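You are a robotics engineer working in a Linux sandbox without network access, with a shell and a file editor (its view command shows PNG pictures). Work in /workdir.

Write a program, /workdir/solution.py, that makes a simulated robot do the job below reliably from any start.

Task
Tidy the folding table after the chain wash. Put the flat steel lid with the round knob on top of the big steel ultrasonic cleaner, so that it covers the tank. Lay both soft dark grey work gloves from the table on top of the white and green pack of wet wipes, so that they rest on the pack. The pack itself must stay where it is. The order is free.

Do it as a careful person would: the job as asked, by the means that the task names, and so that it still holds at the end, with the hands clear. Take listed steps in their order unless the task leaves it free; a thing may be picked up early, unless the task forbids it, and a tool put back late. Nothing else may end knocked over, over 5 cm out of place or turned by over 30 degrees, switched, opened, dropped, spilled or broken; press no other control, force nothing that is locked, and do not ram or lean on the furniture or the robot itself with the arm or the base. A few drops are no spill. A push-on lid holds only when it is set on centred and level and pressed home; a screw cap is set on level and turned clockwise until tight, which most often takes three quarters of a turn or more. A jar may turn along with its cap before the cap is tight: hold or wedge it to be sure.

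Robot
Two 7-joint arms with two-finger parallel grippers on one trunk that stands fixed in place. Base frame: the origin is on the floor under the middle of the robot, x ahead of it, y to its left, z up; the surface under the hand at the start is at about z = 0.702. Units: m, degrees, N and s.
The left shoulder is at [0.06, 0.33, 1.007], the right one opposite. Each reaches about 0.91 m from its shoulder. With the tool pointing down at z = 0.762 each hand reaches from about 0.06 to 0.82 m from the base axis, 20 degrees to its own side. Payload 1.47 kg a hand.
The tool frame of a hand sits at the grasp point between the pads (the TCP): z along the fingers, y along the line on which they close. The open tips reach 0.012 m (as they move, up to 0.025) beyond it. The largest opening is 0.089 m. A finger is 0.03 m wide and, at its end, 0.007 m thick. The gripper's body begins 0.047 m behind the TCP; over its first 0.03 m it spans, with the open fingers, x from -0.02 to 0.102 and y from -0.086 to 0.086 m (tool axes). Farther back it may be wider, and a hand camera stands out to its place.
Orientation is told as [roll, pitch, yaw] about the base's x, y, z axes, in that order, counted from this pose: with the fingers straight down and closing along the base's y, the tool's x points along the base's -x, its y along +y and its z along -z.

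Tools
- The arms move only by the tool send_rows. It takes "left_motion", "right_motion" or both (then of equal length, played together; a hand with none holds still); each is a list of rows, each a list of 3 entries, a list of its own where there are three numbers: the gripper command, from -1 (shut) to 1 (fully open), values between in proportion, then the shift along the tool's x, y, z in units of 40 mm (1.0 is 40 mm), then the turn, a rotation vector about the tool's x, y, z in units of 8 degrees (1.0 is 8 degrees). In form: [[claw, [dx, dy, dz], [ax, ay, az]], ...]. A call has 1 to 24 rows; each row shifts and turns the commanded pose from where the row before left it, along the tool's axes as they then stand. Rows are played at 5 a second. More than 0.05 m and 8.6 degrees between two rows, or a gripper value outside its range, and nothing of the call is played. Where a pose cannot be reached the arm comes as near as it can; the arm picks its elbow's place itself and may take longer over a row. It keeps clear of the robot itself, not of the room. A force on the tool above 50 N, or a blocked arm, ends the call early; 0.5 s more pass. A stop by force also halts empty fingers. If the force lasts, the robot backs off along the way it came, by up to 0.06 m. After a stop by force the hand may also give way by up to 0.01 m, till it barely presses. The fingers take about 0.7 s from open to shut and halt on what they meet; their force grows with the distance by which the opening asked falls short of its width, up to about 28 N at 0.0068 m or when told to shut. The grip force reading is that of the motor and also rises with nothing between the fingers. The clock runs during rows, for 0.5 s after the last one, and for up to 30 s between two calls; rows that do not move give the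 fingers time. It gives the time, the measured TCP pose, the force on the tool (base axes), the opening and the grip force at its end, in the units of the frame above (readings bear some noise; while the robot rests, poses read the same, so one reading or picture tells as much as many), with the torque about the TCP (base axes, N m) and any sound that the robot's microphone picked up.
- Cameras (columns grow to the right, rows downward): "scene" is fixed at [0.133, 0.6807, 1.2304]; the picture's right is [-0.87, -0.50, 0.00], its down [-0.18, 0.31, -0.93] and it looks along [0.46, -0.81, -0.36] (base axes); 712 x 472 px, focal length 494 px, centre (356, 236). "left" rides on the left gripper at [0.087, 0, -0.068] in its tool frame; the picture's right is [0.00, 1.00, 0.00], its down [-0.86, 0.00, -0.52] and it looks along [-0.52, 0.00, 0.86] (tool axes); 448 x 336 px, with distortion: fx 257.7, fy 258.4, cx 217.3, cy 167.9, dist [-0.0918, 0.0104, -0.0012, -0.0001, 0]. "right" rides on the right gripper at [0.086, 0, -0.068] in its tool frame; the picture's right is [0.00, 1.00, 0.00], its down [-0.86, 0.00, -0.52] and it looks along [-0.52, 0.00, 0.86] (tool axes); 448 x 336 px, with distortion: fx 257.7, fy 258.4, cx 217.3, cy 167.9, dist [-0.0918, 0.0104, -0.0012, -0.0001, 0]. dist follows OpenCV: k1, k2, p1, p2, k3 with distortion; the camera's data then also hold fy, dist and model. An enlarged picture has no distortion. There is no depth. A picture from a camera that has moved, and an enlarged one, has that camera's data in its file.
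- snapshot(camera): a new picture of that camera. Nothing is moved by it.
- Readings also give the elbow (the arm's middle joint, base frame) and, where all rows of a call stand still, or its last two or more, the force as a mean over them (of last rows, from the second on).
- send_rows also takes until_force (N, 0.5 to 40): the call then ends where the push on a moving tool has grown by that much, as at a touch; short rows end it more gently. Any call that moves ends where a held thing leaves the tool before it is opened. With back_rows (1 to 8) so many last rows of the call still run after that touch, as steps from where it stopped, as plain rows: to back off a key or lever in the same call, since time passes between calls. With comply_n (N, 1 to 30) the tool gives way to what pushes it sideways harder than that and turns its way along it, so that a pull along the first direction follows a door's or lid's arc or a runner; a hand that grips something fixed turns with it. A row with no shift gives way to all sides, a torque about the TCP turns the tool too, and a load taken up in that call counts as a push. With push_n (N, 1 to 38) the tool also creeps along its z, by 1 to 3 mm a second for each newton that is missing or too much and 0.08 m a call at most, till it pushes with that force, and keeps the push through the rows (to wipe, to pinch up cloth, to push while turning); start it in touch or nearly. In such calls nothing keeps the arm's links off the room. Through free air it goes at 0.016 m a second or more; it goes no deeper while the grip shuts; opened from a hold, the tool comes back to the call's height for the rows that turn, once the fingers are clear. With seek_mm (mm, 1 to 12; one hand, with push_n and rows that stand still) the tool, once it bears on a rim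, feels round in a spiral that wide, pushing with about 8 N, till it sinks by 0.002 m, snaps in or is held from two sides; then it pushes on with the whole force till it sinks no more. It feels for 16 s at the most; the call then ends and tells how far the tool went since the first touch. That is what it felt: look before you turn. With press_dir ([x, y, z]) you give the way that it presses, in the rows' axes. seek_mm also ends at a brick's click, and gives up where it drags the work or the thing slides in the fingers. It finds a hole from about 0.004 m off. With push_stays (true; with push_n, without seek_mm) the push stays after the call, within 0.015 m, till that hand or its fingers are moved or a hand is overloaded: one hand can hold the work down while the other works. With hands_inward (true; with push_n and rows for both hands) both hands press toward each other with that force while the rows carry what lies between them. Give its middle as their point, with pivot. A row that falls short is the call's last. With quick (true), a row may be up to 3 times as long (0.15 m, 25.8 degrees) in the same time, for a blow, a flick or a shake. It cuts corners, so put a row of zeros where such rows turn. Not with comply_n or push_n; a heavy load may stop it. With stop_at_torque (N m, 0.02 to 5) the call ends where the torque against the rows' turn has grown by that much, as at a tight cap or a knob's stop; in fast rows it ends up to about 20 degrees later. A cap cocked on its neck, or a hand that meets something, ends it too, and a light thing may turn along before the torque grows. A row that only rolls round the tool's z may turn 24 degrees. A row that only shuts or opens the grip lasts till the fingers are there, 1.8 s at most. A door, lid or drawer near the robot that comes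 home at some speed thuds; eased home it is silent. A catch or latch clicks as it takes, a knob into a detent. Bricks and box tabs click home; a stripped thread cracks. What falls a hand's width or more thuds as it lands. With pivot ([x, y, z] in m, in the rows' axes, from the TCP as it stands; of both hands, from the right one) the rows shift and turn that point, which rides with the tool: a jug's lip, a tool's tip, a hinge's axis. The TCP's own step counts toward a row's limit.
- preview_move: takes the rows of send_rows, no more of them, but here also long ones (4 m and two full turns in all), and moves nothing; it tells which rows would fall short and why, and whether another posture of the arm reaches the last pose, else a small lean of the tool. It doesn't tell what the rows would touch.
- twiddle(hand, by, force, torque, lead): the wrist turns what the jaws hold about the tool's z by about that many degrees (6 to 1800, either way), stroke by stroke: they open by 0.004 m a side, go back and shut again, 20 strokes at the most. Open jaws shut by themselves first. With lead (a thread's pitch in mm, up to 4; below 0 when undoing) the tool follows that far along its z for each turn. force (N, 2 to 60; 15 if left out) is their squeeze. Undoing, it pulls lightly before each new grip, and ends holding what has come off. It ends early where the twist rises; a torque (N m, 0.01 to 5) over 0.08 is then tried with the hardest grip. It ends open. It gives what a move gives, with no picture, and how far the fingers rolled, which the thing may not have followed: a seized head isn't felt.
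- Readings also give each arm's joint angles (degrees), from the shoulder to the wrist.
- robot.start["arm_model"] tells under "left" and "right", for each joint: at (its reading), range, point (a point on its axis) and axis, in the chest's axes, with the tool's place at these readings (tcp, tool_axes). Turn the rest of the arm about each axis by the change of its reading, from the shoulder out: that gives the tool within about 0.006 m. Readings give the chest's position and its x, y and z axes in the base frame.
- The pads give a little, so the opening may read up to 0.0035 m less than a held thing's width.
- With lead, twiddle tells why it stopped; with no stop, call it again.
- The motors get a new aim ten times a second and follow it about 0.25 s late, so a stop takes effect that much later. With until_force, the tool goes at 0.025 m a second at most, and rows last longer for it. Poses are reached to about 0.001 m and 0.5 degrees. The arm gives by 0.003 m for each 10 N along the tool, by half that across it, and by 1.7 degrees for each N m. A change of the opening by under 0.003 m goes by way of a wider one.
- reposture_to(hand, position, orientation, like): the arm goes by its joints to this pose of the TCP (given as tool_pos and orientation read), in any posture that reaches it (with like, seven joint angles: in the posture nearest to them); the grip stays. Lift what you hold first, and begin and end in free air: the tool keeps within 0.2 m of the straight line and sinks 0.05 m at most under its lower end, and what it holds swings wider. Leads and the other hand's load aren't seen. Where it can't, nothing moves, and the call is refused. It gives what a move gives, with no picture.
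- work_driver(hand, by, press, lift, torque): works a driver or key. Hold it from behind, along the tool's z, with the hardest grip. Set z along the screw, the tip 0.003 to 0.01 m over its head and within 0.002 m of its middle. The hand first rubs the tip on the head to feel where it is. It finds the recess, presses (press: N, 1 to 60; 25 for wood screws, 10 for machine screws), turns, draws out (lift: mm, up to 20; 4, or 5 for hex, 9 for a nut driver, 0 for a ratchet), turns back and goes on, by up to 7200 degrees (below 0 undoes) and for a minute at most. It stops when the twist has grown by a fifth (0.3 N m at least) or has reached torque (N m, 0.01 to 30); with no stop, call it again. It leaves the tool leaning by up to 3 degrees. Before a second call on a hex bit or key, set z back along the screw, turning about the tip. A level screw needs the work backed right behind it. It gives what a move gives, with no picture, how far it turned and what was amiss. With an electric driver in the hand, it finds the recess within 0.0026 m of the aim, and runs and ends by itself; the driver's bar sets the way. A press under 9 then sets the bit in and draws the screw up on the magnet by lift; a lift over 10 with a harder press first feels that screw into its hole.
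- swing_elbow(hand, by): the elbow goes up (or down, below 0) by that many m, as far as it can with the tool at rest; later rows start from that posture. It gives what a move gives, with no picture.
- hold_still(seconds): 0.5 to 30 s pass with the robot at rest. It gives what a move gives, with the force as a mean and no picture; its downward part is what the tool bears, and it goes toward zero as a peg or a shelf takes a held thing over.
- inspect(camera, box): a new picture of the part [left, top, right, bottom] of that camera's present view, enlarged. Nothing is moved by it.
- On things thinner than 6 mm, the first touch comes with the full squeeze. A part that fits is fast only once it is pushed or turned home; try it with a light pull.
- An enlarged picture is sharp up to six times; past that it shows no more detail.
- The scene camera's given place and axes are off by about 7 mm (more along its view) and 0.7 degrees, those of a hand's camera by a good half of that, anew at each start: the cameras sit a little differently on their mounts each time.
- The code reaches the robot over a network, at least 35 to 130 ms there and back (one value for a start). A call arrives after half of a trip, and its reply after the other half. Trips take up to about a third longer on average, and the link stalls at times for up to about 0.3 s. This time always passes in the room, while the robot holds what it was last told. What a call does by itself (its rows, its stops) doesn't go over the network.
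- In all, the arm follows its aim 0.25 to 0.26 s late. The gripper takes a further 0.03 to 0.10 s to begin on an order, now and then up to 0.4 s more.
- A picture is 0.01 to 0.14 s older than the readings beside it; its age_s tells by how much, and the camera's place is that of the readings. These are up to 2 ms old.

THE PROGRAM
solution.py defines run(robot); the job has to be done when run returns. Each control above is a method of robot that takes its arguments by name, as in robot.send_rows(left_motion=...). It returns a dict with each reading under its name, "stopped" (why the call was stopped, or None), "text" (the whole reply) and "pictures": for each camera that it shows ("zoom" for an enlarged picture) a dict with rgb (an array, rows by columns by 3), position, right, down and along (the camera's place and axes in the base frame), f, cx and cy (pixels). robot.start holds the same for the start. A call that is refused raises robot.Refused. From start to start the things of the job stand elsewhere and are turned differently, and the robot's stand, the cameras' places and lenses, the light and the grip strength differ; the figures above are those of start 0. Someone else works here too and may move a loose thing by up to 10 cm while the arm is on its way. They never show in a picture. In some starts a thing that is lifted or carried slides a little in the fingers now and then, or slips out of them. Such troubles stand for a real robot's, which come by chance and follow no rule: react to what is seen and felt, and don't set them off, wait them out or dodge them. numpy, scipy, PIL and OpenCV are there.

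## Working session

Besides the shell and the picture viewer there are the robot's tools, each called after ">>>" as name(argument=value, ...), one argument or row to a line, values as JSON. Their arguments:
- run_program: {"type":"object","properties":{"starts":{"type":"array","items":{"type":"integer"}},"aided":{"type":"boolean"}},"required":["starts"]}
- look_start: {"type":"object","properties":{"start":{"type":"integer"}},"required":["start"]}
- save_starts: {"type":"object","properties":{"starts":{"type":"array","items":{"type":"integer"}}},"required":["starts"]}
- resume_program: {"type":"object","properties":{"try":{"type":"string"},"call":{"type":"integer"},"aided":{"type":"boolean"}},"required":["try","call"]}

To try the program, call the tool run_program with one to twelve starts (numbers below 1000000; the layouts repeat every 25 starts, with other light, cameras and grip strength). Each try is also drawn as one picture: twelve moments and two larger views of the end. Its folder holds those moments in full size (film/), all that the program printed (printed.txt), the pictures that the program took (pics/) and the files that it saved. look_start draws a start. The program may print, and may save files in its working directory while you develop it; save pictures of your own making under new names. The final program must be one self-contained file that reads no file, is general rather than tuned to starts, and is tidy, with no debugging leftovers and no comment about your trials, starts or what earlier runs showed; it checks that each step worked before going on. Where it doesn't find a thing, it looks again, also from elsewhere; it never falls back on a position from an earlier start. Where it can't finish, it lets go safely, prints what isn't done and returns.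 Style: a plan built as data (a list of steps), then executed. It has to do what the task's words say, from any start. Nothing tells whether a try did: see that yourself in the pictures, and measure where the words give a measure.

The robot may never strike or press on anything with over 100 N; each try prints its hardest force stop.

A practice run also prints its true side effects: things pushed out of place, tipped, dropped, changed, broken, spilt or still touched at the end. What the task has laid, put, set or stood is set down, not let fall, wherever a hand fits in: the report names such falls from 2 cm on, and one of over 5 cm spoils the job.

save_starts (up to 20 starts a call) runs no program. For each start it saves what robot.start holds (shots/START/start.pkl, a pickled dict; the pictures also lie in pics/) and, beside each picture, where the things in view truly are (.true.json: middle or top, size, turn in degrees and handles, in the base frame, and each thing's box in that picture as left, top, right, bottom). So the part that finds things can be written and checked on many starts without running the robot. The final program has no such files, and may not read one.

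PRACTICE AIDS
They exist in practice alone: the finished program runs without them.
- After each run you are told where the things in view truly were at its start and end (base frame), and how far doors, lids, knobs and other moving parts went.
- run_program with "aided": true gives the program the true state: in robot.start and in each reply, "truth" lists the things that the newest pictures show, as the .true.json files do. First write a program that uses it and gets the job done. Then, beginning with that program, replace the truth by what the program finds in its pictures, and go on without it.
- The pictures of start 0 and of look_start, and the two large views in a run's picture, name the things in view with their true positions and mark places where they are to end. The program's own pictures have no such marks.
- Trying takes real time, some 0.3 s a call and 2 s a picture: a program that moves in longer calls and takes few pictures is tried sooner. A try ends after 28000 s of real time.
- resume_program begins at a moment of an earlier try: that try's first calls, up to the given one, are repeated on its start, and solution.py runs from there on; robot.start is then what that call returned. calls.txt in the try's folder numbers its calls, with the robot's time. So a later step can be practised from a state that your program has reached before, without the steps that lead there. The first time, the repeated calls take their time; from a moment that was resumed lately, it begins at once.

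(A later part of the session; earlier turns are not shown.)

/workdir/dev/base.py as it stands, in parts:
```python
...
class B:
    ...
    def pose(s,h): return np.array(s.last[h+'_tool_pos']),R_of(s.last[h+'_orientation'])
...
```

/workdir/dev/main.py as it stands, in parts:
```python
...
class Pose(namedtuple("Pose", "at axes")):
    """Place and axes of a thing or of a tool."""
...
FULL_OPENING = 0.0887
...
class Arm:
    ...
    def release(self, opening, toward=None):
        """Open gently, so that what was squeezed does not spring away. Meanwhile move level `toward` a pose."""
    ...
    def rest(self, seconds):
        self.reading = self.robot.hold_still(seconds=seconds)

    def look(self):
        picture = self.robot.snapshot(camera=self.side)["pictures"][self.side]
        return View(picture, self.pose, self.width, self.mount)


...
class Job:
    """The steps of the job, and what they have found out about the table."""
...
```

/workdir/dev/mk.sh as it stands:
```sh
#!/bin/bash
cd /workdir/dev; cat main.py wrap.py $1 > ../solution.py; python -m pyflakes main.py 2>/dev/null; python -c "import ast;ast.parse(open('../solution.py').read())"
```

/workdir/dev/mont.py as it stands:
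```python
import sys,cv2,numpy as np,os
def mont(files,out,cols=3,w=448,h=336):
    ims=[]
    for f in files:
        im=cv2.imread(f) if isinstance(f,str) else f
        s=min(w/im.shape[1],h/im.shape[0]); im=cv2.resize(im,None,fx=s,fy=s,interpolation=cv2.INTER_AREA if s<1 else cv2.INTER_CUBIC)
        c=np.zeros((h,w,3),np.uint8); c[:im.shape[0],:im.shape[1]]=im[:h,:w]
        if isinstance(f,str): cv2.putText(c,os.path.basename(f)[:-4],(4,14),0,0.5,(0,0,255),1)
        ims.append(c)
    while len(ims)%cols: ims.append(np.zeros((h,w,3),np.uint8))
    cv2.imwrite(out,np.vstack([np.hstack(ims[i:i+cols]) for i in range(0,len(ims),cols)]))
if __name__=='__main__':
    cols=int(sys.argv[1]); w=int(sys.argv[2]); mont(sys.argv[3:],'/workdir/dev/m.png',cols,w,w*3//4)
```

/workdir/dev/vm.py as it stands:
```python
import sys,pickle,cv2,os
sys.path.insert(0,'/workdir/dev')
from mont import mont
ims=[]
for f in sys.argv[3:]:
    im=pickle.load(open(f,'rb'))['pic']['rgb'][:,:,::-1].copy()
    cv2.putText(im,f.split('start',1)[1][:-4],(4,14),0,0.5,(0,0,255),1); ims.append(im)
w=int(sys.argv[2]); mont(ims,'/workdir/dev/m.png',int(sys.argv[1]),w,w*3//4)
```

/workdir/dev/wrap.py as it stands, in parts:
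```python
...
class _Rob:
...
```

>>> run_program(
  starts=[218,223,224,1007,2005,3000,4010,5011,6019,7022],
)

```text
start 218: the program ran to its end; ended at 189 s after 96 calls; force stops 0; side effects: none; picture: runs/039_start218/film.png
truly, at the start (base frame, m): steel lid middle [0.608, -0.35, 0.716], turned -90.0 degrees; cleaner rim top [0.718, -0.061, 0.964], turned -88.0 degrees; work glove middle [0.506, 0.204, 0.726]; wet wipes pack middle [0.355, -0.091, 0.744], turned 6.0 degrees; work glove middle [0.501, 0.212, 0.71]; wipes flap middle [0.362, -0.079, 0.791], turned to -0.0 degrees (shut 0.0, open 150.0); wire dipping basket middle [0.655, 0.209, 0.97], turned -90.0 degrees; length of bicycle chain middle [0.456, -0.2, 0.705], turned 0.0 degrees; time button middle [0.635, -0.125, 0.802], slid to -0.0 (shut 0.0, open 0.002); three chain link middle [0.482, -0.2, 0.705], turned to -0.0 degrees (shut 0.0, open 80.0); twenty-four chain link middle [0.469, -0.247, 0.705], turned to -0.0 degrees (shut 0.0, open 80.0); run button middle [0.634, -0.088, 0.802], slid to -0.0 (shut 0.0, open 0.002); twenty-three chain link middle [0.482, -0.247, 0.705], turned to 0.0 degrees (shut 0.0, open 80.0); dome lid middle [0.655, 0.209, 0.833], turned -90.0 degrees; five chain link middle [0.507, -0.2, 0.705], turned to -0.0 degrees (shut 0.0, open 80.0); twenty-one chain link middle [0.507, -0.248, 0.705], turned to 0.0 degrees (shut 0.0, open 80.0)
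truly, at the end (base frame, m): steel lid middle [0.719, -0.063, 0.969], turned 2.0 degrees; cleaner rim top [0.718, -0.061, 0.964], turned -88.0 degrees; work glove middle [0.367, -0.127, 0.799]; wet wipes pack middle [0.355, -0.091, 0.744], turned 6.0 degrees; work glove middle [0.344, -0.066, 0.81]; wire dipping basket middle [0.655, 0.209, 0.97], turned -90.0 degrees
truly, parts that move: wipes flap turns from 0 (shut) to 150 (open) degrees: -0 at the start, -0 to -0 on the way, -0 at the end; time button slides from 0 (shut) to 2 (open) mm: -0 at the start, -0 to -0 on the way, -0 at the end; three chain link turns from 0 (shut) to 80 (open) degrees: -0 at the start, -0 to -0 on the way, -0 at the end; twenty-four chain link turns from 0 (shut) to 80 (open) degrees: -0 at the start, -0 to -0 on the way, -0 at the end; run button slides from 0 (shut) to 2 (open) mm: -0 at the start, -0 to -0 on the way, -0 at the end; twenty-three chain link turns from 0 (shut) to 80 (open) degrees: 0 at the start, 0 to 0 on the way, 0 at the end; five chain link turns from 0 (shut) to 80 (open) degrees: -0 at the start, -0 to -0 on the way, -0 at the end; twenty-one chain link turns from 0 (shut) to 80 (open) degrees: 0 at the start, 0 to 0 on the way, 0 at the end
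The lid covers the tank and both gloves lie on the pack.

start 223: the program ran to its end; ended at 198 s after 104 calls; force stops 0; side effects: none; picture: runs/039_start223/film.png
truly, at the start (base frame, m): steel lid middle [0.608, -0.35, 0.716], turned -90.0 degrees; cleaner rim top [0.718, -0.061, 0.964], turned -88.0 degrees; work glove middle [0.506, 0.204, 0.726]; wet wipes pack middle [0.462, -0.047, 0.744], turned -146.0 degrees; work glove middle [0.501, 0.212, 0.71]; wire dipping basket middle [0.655, 0.209, 0.97], turned -90.0 degrees; wipes flap middle [0.461, -0.061, 0.791], turned to -0.0 degrees (shut 0.0, open 150.0)
truly, at the end (base frame, m): steel lid middle [0.718, -0.06, 0.969], turned 2.0 degrees; work glove middle [0.483, -0.072, 0.8]; wet wipes pack middle [0.462, -0.047, 0.744], turned -146.0 degrees; work glove middle [0.438, -0.03, 0.811]; wire dipping basket middle [0.655, 0.209, 0.97], turned -90.0 degrees
truly, parts that move: wipes flap turns from 0 (shut) to 150 (open) degrees: -0 at the start, -0 to -0 on the way, -0 at the end; drain valve turns from 0 (shut) to 90 (open) degrees: -0 at the start, -0 to -0 on the way, -0 at the end; time button slides from 0 (shut) to 2 (open) mm: -0 at the start, -0 to -0 on the way, -0 at the end; run button slides from 0 (shut) to 2 (open) mm: -0 at the start, -0 to -0 on the way, -0 at the end; seventeen chain link turns from 0 (shut) to 80 (open) degrees: -0 at the start, -0 to -0 on the way, -0 at the end; fifteen chain link turns from 0 (shut) to 80 (open) degrees: -0 at the start, -0 to -0 on the way, -0 at the end; nineteen chain link turns from 0 (shut) to 80 (open) degrees: -0 at the start, -0 to -0 on the way, -0 at the end; thirteen chain link turns from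 0 (shut) to 80 (open) degrees: -0 at the start, -0 to -0 on the way, -0 at the end
put the lid on the cleaner: the lid is not where it was
The lid covers the tank and both gloves lie on the pack.

start 224: the program ran to its end; ended at 210 s after 110 calls; force stops 0; side effects: none; picture: runs/039_start224/film.png
truly, at the start (base frame, m): steel lid middle [0.658, -0.3, 0.716], turned -90.0 degrees; cleaner rim top [0.768, -0.011, 0.964], turned -88.0 degrees; work glove middle [0.556, 0.254, 0.726]; wet wipes pack middle [0.346, 0.103, 0.744], turned 144.0 degrees; work glove middle [0.551, 0.262, 0.71]; wipes flap middle [0.333, 0.099, 0.791], turned to -0.0 degrees (shut 0.0, open 150.0)
truly, at the end (base frame, m): steel lid middle [0.769, -0.01, 0.969], turned 2.0 degrees; cleaner rim top [0.768, -0.011, 0.964], turned -88.0 degrees; work glove middle [0.323, 0.074, 0.8]; wet wipes pack middle [0.346, 0.103, 0.744], turned 144.0 degrees; work glove middle [0.354, 0.131, 0.81]
truly, parts that move: wipes flap turns from 0 (shut) to 150 (open) degrees: -0 at the start, -0 to -0 on the way, -0 at the end; drain valve turns from 0 (shut) to 90 (open) degrees: -0 at the start, -0 to -0 on the way, -0 at the end; time button slides from 0 (shut) to 2 (open) mm: -0 at the start, -0 to -0 on the way, -0 at the end; run button slides from 0 (shut) to 2 (open) mm: -0 at the start, -0 to -0 on the way, -0 at the end; nineteen chain link turns from 0 (shut) to 80 (open) degrees: -0 at the start, -0 to -0 on the way, -0 at the end; twenty-one chain link turns from 0 (shut) to 80 (open) degrees: 0 at the start, 0 to 0 on the way, 0 at the end; twenty-three chain link turns from 0 (shut) to 80 (open) degrees: 0 at the start, 0 to 0 on the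 way, 0 at the end; five chain link turns from 0 (shut) to 80 (open) degrees: -0 at the start, -0 to -0 on the way, -0 at the end
The lid covers the tank and both gloves lie on the pack.

start 1007: the program ran to its end; ended at 240 s after 120 calls; force stops 0; side effects: none; picture: runs/039_start1007/film.png
truly, at the start (base frame, m): steel lid middle [0.608, -0.35, 0.716], turned -90.0 degrees; cleaner rim top [0.718, -0.061, 0.964], turned -88.0 degrees; work glove middle [0.506, 0.204, 0.726]; wet wipes pack middle [0.342, 0.034, 0.744], turned -101.0 degrees; work glove middle [0.501, 0.212, 0.71]; wire dipping basket middle [0.655, 0.209, 0.97], turned -90.0 degrees; wipes flap middle [0.351, 0.024, 0.791], turned to -0.0 degrees (shut 0.0, open 150.0)
truly, at the end (base frame, m): steel lid middle [0.718, -0.06, 0.969], turned 2.0 degrees; cleaner rim top [0.718, -0.061, 0.964], turned -88.0 degrees; work glove middle [0.375, 0.025, 0.8]; wet wipes pack middle [0.342, 0.034, 0.744], turned -101.0 degrees; work glove middle [0.316, 0.03, 0.811]; wire dipping basket middle [0.655, 0.209, 0.97], turned -90.0 degrees
truly, parts that move: wipes flap turns from 0 (shut) to 150 (open) degrees: -0 at the start, -0 to -0 on the way, -0 at the end; drain valve turns from 0 (shut) to 90 (open) degrees: -0 at the start, -0 to -0 on the way, 0 at the end; time button slides from 0 (shut) to 2 (open) mm: -0 at the start, -0 to -0 on the way, -0 at the end; run button slides from 0 (shut) to 2 (open) mm: -0 at the start, -0 to -0 on the way, -0 at the end; fifteen chain link turns from 0 (shut) to 80 (open) degrees: -0 at the start, -0 to -0 on the way, -0 at the end; seventeen chain link turns from 0 (shut) to 80 (open) degrees: -0 at the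 start, -0 to -0 on the way, -0 at the end; nineteen chain link turns from 0 (shut) to 80 (open) degrees: -0 at the start, -0 to -0 on the way, -0 at the end; twenty-one chain link turns from 0 (shut) to 80 (open) degrees: 0 at the start, 0 to 0 on the way, 0 at the end
The lid covers the tank and both gloves lie on the pack.

start 2005: the program ran to its end; ended at 1064 s after 283 calls; force stops 1, the hardest at 50 N; side effects: glove is still touched; picture: runs/039_start2005/film.png
truly, at the start (base frame, m): steel lid middle [0.483, -0.377, 0.716], turned -91.0 degrees; cleaner rim top [0.718, -0.011, 0.964], turned -88.0 degrees; work glove middle [0.506, 0.254, 0.726]; wet wipes pack middle [0.461, 0.01, 0.744], turned 92.0 degrees; work glove middle [0.501, 0.262, 0.71]; wire dipping basket middle [0.655, 0.259, 0.97], turned -90.0 degrees; wipes flap middle [0.45, 0.018, 0.791], turned to -0.0 degrees (shut 0.0, open 150.0)
truly, at the end (base frame, m): steel lid middle [0.719, -0.011, 0.969], turned 2.0 degrees; cleaner rim top [0.718, -0.011, 0.964], turned -88.0 degrees; work glove middle [0.486, 0.008, 0.8]; wet wipes pack middle [0.461, 0.01, 0.744], turned 92.0 degrees; work glove middle [0.397, 0.373, 1.133]; wire dipping basket middle [0.655, 0.259, 0.97], turned -90.0 degrees
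truly, parts that move: wipes flap turns from 0 (shut) to 150 (open) degrees: -0 at the start, -0 to -0 on the way, -0 at the end; twenty-four chain link turns from 0 (shut) to 80 (open) degrees: -0 at the start, -0 to -0 on the way, -0 at the end; twenty-three chain link turns from 0 (shut) to 80 (open) degrees: 0 at the start, 0 to 0 on the way, 0 at the end; twenty-one chain link turns from 0 (shut) to 80 (open) degrees: 0 at the start, 0 to 0 on the way, 0 at the end; nineteen chain link turns from 0 (shut) to 80 (open) degrees: -0 at the start, -0 to -0 on the way, -0 at the end; seventeen chain link turns from 0 (shut) to 80 (open) degrees: -0 at the start, -0 to -0 on the way, -0 at the end; five chain link turns from 0 (shut) to 80 (open) degrees: -0 at the start, -0 to -0 on the way, -0 at the end; drain valve turns from 0 (shut) to 90 (open) degrees: -0 at the start, -0 to -0 on the way, -0 at the end
put the lid on the cleaner: the lid is not where it was
put the lid on the cleaner: stopped in row 6 (right hand): the held thing left the tool; the commanded pose is now the measured one
lay both gloves on the pack: the cuff has not arched up between the fingers
lay both gloves on the pack: the cuff has not arched up between the fingers
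lay both gloves on the pack: while letting go, stopped in row 2 (left hand): the force on the tool passed its limit at 50 N (the readings are from after the stop); the commanded pose is now the measured one
lay both gloves on the pack: the left hand fell short of its goal
lay both gloves on the pack: the left hand fell short of its goal
lay both gloves on the pack: the left hand fell short of its goal
lay both gloves on the pack: the left hand fell short of its goal
lay both gloves on the pack: the left hand fell short of its goal
lay both gloves on the pack: the left hand fell short of its goal
lay both gloves on the pack: the left hand fell short of its goal
lay both gloves on the pack: the left hand fell short of its goal
lay both gloves on the pack: the left hand fell short of its goal
lay both gloves on the pack: the left hand fell short of its goal
lay both gloves on the pack: the left hand fell short of its goal
take the left hand away: the left hand fell short of its goal
Not done: lay both gloves on the pack

start 3000: the program ran to its end; ended at 214 s after 107 calls; force stops 0; side effects: none; picture: runs/039_start3000/film.png
truly, at the start (base frame, m): steel lid middle [0.658, -0.299, 0.716], turned -90.0 degrees; cleaner rim top [0.768, -0.011, 0.964], turned -88.0 degrees; work glove middle [0.556, 0.254, 0.726]; wet wipes pack middle [0.558, 0.006, 0.744], turned 100.0 degrees; work glove middle [0.551, 0.262, 0.71]; wipes flap middle [0.546, 0.012, 0.791], turned to -0.0 degrees (shut 0.0, open 150.0)
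truly, at the end (base frame, m): steel lid middle [0.769, -0.013, 0.969], turned 2.0 degrees; work glove middle [0.598, 0.014, 0.798]; wet wipes pack middle [0.558, 0.006, 0.744], turned 100.0 degrees; work glove middle [0.52, 0.011, 0.804]
truly, parts that move: wipes flap turns from 0 (shut) to 150 (open) degrees: -0 at the start, -0 to -0 on the way, -0 at the end; drain valve turns from 0 (shut) to 90 (open) degrees: -0 at the start, -0 to -0 on the way, -0 at the end; time button slides from 0 (shut) to 2 (open) mm: -0 at the start, -0 to -0 on the way, -0 at the end; run button slides from 0 (shut) to 2 (open) mm: -0 at the start, -0 to -0 on the way, -0 at the end; nineteen chain link turns from 0 (shut) to 80 (open) degrees: -0 at the start, -0 to -0 on the way, -0 at the end; twenty-one chain link turns from 0 (shut) to 80 (open) degrees: 0 at the start, 0 to 0 on the way, 0 at the end; twenty-three chain link turns from 0 (shut) to 80 (open) degrees: 0 at the start, 0 to 0 on the way, 0 at the end; seven chain link turns from 0 (shut) to 80 (open) degrees: -0 at the start, -0 to -0 on the way, -0 at the end
The lid covers the tank and both gloves lie on the pack.

start 4010: the program ran to its end; ended at 218 s after 113 calls; force stops 0; side effects: none; picture: runs/039_start4010/film.png
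truly, at the start (base frame, m): steel lid middle [0.467, -0.472, 0.716], turned -96.0 degrees; cleaner rim top [0.718, -0.061, 0.964], turned -88.0 degrees; work glove middle [0.506, 0.204, 0.726]; wet wipes pack middle [0.337, -0.047, 0.744], turned -138.0 degrees; work glove middle [0.501, 0.212, 0.71]; wipes flap middle [0.338, -0.06, 0.791], turned to -0.0 degrees (shut 0.0, open 150.0); wire dipping basket middle [0.655, 0.209, 0.97], turned -90.0 degrees; time button middle [0.635, -0.125, 0.802], slid to -0.0 (shut 0.0, open 0.002); length of bicycle chain middle [0.456, -0.2, 0.705], turned 0.0 degrees; run button middle [0.634, -0.088, 0.802], slid to -0.0 (shut 0.0, open 0.002); three chain link middle [0.482, -0.2, 0.705], turned to -0.0 degrees (shut 0.0, open 80.0); twenty-four chain link middle [0.469, -0.247, 0.705], turned to -0.0 degrees (shut 0.0, open 80.0); temperature button middle [0.632, -0.031, 0.802], slid to -0.0 (shut 0.0, open 0.002); twenty-three chain link middle [0.482, -0.247, 0.705], turned to 0.0 degrees (shut 0.0, open 80.0); five chain link middle [0.507, -0.2, 0.705], turned to -0.0 degrees (shut 0.0, open 80.0)
truly, at the end (base frame, m): steel lid middle [0.718, -0.062, 0.969], turned 2.0 degrees; cleaner rim top [0.718, -0.061, 0.964], turned -88.0 degrees; work glove middle [0.363, -0.069, 0.8]; wet wipes pack middle [0.337, -0.047, 0.744], turned -138.0 degrees; work glove middle [0.313, -0.032, 0.81]; wire dipping basket middle [0.655, 0.209, 0.97], turned -90.0 degrees
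truly, parts that move: wipes flap turns from 0 (shut) to 150 (open) degrees: -0 at the start, -0 to -0 on the way, -0 at the end; time button slides from 0 (shut) to 2 (open) mm: -0 at the start, -0 to -0 on the way, -0 at the end; run button slides from 0 (shut) to 2 (open) mm: -0 at the start, -0 to -0 on the way, -0 at the end; three chain link turns from 0 (shut) to 80 (open) degrees: -0 at the start, -0 to -0 on the way, -0 at the end; twenty-four chain link turns from 0 (shut) to 80 (open) degrees: -0 at the start, -0 to -0 on the way, -0 at the end; temperature button slides from 0 (shut) to 2 (open) mm: -0 at the start, -0 to -0 on the way, -0 at the end; twenty-three chain link turns from 0 (shut) to 80 (open) degrees: 0 at the start, 0 to 0 on the way, 0 at the end; five chain link turns from 0 (shut) to 80 (open) degrees: -0 at the start, -0 to -0 on the way, -0 at the end
put the lid on the cleaner: the lid is not where it was
The lid covers the tank and both gloves lie on the pack.

start 5011: the program ran to its end; ended at 215 s after 110 calls; force stops 0; side effects: none; picture: runs/039_start5011/film.png
truly, at the start (base frame, m): steel lid middle [0.608, -0.3, 0.716], turned -90.0 degrees; cleaner rim top [0.718, -0.011, 0.964], turned -88.0 degrees; work glove middle [0.506, 0.254, 0.726]; wet wipes pack middle [0.31, -0.069, 0.744], turned 90.0 degrees; work glove middle [0.501, 0.262, 0.71]; wipes flap middle [0.299, -0.061, 0.791], turned to -0.0 degrees (shut 0.0, open 150.0); wire dipping basket middle [0.655, 0.259, 0.97], turned -90.0 degrees; length of bicycle chain middle [0.456, -0.15, 0.705], turned 0.0 degrees; time button middle [0.635, -0.075, 0.802], slid to -0.0 (shut 0.0, open 0.002); two chain link middle [0.469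, -0.15, 0.705], turned to -0.0 degrees (shut 0.0, open 80.0); twenty-four chain link middle [0.469, -0.197, 0.705], turned to -0.0 degrees (shut 0.0, open 80.0); three chain link middle [0.482, -0.15, 0.705], turned to -0.0 degrees (shut 0.0, open 80.0); heat button middle [0.631, 0.057, 0.802], slid to -0.0 (shut 0.0, open 0.002); twenty-three chain link middle [0.482, -0.197, 0.705], turned to 0.0 degrees (shut 0.0, open 80.0); run button middle [0.634, -0.038, 0.802], slid to -0.0 (shut 0.0, open 0.002); hotter button middle [0.597, 0.174, 0.765], slid to -0.0 (shut 0.0, open 0.002)
truly, at the end (base frame, m): steel lid middle [0.717, -0.011, 0.969], turned 2.0 degrees; cleaner rim top [0.718, -0.011, 0.964], turned -88.0 degrees; work glove middle [0.27, -0.074, 0.8]; wet wipes pack middle [0.31, -0.069, 0.744], turned 90.0 degrees; work glove middle [0.334, -0.058, 0.809]; wire dipping basket middle [0.655, 0.259, 0.97], turned -90.0 degrees
truly, parts that move: wipes flap turns from 0 (shut) to 150 (open) degrees: -0 at the start, -0 to -0 on the way, -0 at the end; time button slides from 0 (shut) to 2 (open) mm: -0 at the start, -0 to -0 on the way, -0 at the end; two chain link turns from 0 (shut) to 80 (open) degrees: -0 at the start, -0 to -0 on the way, -0 at the end; twenty-four chain link turns from 0 (shut) to 80 (open) degrees: -0 at the start, -0 to -0 on the way, -0 at the end; three chain link turns from 0 (shut) to 80 (open) degrees: -0 at the start, -0 to -0 on the way, -0 at the end; heat button slides from 0 (shut) to 2 (open) mm: -0 at the start, -0 to -0 on the way, -0 at the end; twenty-three chain link turns from 0 (shut) to 80 (open) degrees: 0 at the start, 0 to 0 on the way, 0 at the end; run button slides from 0 (shut) to 2 (open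) mm: -0 at the start, -0 to -0 on the way, -0 at the end
The lid covers the tank and both gloves lie on the pack.

start 6019: the program ran to its end; ended at 196 s after 95 calls; force stops 0; side effects: none; picture: runs/039_start6019/film.png
truly, at the start (base frame, m): steel lid middle [0.45, -0.452, 0.716], turned 168.0 degrees; cleaner rim top [0.718, -0.061, 0.964], turned -88.0 degrees; work glove middle [0.506, 0.204, 0.726]; wet wipes pack middle [0.521, -0.047, 0.744], turned -88.0 degrees; work glove middle [0.501, 0.212, 0.71]; wire dipping basket middle [0.655, 0.209, 0.97], turned -90.0 degrees
truly, at the end (base frame, m): steel lid middle [0.718, -0.062, 0.969], turned -178.0 degrees; cleaner rim top [0.718, -0.061, 0.964], turned -88.0 degrees; work glove middle [0.555, -0.049, 0.8]; wet wipes pack middle [0.521, -0.047, 0.744], turned -88.0 degrees; work glove middle [0.492, -0.062, 0.809]; wire dipping basket middle [0.655, 0.209, 0.97], turned -90.0 degrees
truly, parts that move: twenty-four chain link turns from 0 (shut) to 80 (open) degrees: -0 at the start, -0 to -0 on the way, -0 at the end; twenty-three chain link turns from 0 (shut) to 80 (open) degrees: 0 at the start, 0 to 0 on the way, 0 at the end; twenty-one chain link turns from 0 (shut) to 80 (open) degrees: 0 at the start, 0 to 0 on the way, 0 at the end; nineteen chain link turns from 0 (shut) to 80 (open) degrees: -0 at the start, -0 to -0 on the way, -0 at the end; seventeen chain link turns from 0 (shut) to 80 (open) degrees: -0 at the start, -0 to -0 on the way, -0 at the end; three chain link turns from 0 (shut) to 80 (open) degrees: -0 at the start, -0 to -0 on the way, -0 at the end; time button slides from 0 (shut) to 2 (open) mm: -0 at the start, -0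 to -0 on the way, -0 at the end; twenty-two chain link turns from 0 (shut) to 80 (open) degrees: 0 at the start, 0 to 0 on the way, 0 at the end
The lid covers the tank and both gloves lie on the pack.

start 7022: the program ran to its end; ended at 248 s after 130 calls; force stops 0; side effects: none; picture: runs/039_start7022/film.png
truly, at the start (base frame, m): steel lid middle [0.413, -0.376, 0.716], turned 92.0 degrees; cleaner rim top [0.718, 0.039, 0.964], turned -88.0 degrees; work glove middle [0.506, 0.304, 0.726]; wet wipes pack middle [0.336, 0.112, 0.744], turned 85.0 degrees; work glove middle [0.501, 0.312, 0.71]; wipes flap middle [0.326, 0.121, 0.791], turned to -0.0 degrees (shut 0.0, open 150.0); wire dipping basket middle [0.655, 0.309, 0.97], turned -90.0 degrees; time button middle [0.635, -0.025, 0.802], slid to -0.0 (shut 0.0, open 0.002); length of bicycle chain middle [0.456, -0.1, 0.705], turned 0.0 degrees; run button middle [0.634, 0.012, 0.802], slid to -0.0 (shut 0.0, open 0.002); twenty-four chain link middle [0.469, -0.147, 0.705], turned to -0.0 degrees (shut 0.0, open 80.0); three chain link middle [0.482, -0.1, 0.705], turned to -0.0 degrees (shut 0.0, open 80.0); twenty-three chain link middle [0.482, -0.147, 0.705], turned to 0.0 degrees (shut 0.0, open 80.0)
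truly, at the end (base frame, m): steel lid middle [0.718, 0.041, 0.969], turned -178.0 degrees; cleaner rim top [0.718, 0.039, 0.964], turned -88.0 degrees; work glove middle [0.371, 0.11, 0.799]; wet wipes pack middle [0.336, 0.112, 0.744], turned 85.0 degrees; work glove middle [0.307, 0.104, 0.81]; wire dipping basket middle [0.655, 0.309, 0.97], turned -90.0 degrees; wipes flap middle [0.326, 0.121, 0.791], turned to -0.0 degrees (shut 0.0, open 150.0)
truly, parts that move: wipes flap turns from 0 (shut) to 150 (open) degrees: -0 at the start, -0 to -0 on the way, -0 at the end; time button slides from 0 (shut) to 2 (open) mm: -0 at the start, -0 to -0 on the way, -0 at the end; run button slides from 0 (shut) to 2 (open) mm: -0 at the start, -0 to -0 on the way, -0 at the end; twenty-four chain link turns from 0 (shut) to 80 (open) degrees: -0 at the start, -0 to -0 on the way, -0 at the end; three chain link turns from 0 (shut) to 80 (open) degrees: -0 at the start, -0 to -0 on the way, -0 at the end; twenty-three chain link turns from 0 (shut) to 80 (open) degrees: 0 at the start, 0 to 0 on the way, 0 at the end; twenty-one chain link turns from 0 (shut) to 80 (open) degrees: 0 at the start, 0 to 0 on the way, 0 at the end; nineteen chain link turns from 0 (shut) to 80 (open) degrees: -0 at the start, -0 to -0 on the way, -0 at the end
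put the lid on the cleaner: the lid is not where it was
The lid covers the tank and both gloves lie on the pack.
```

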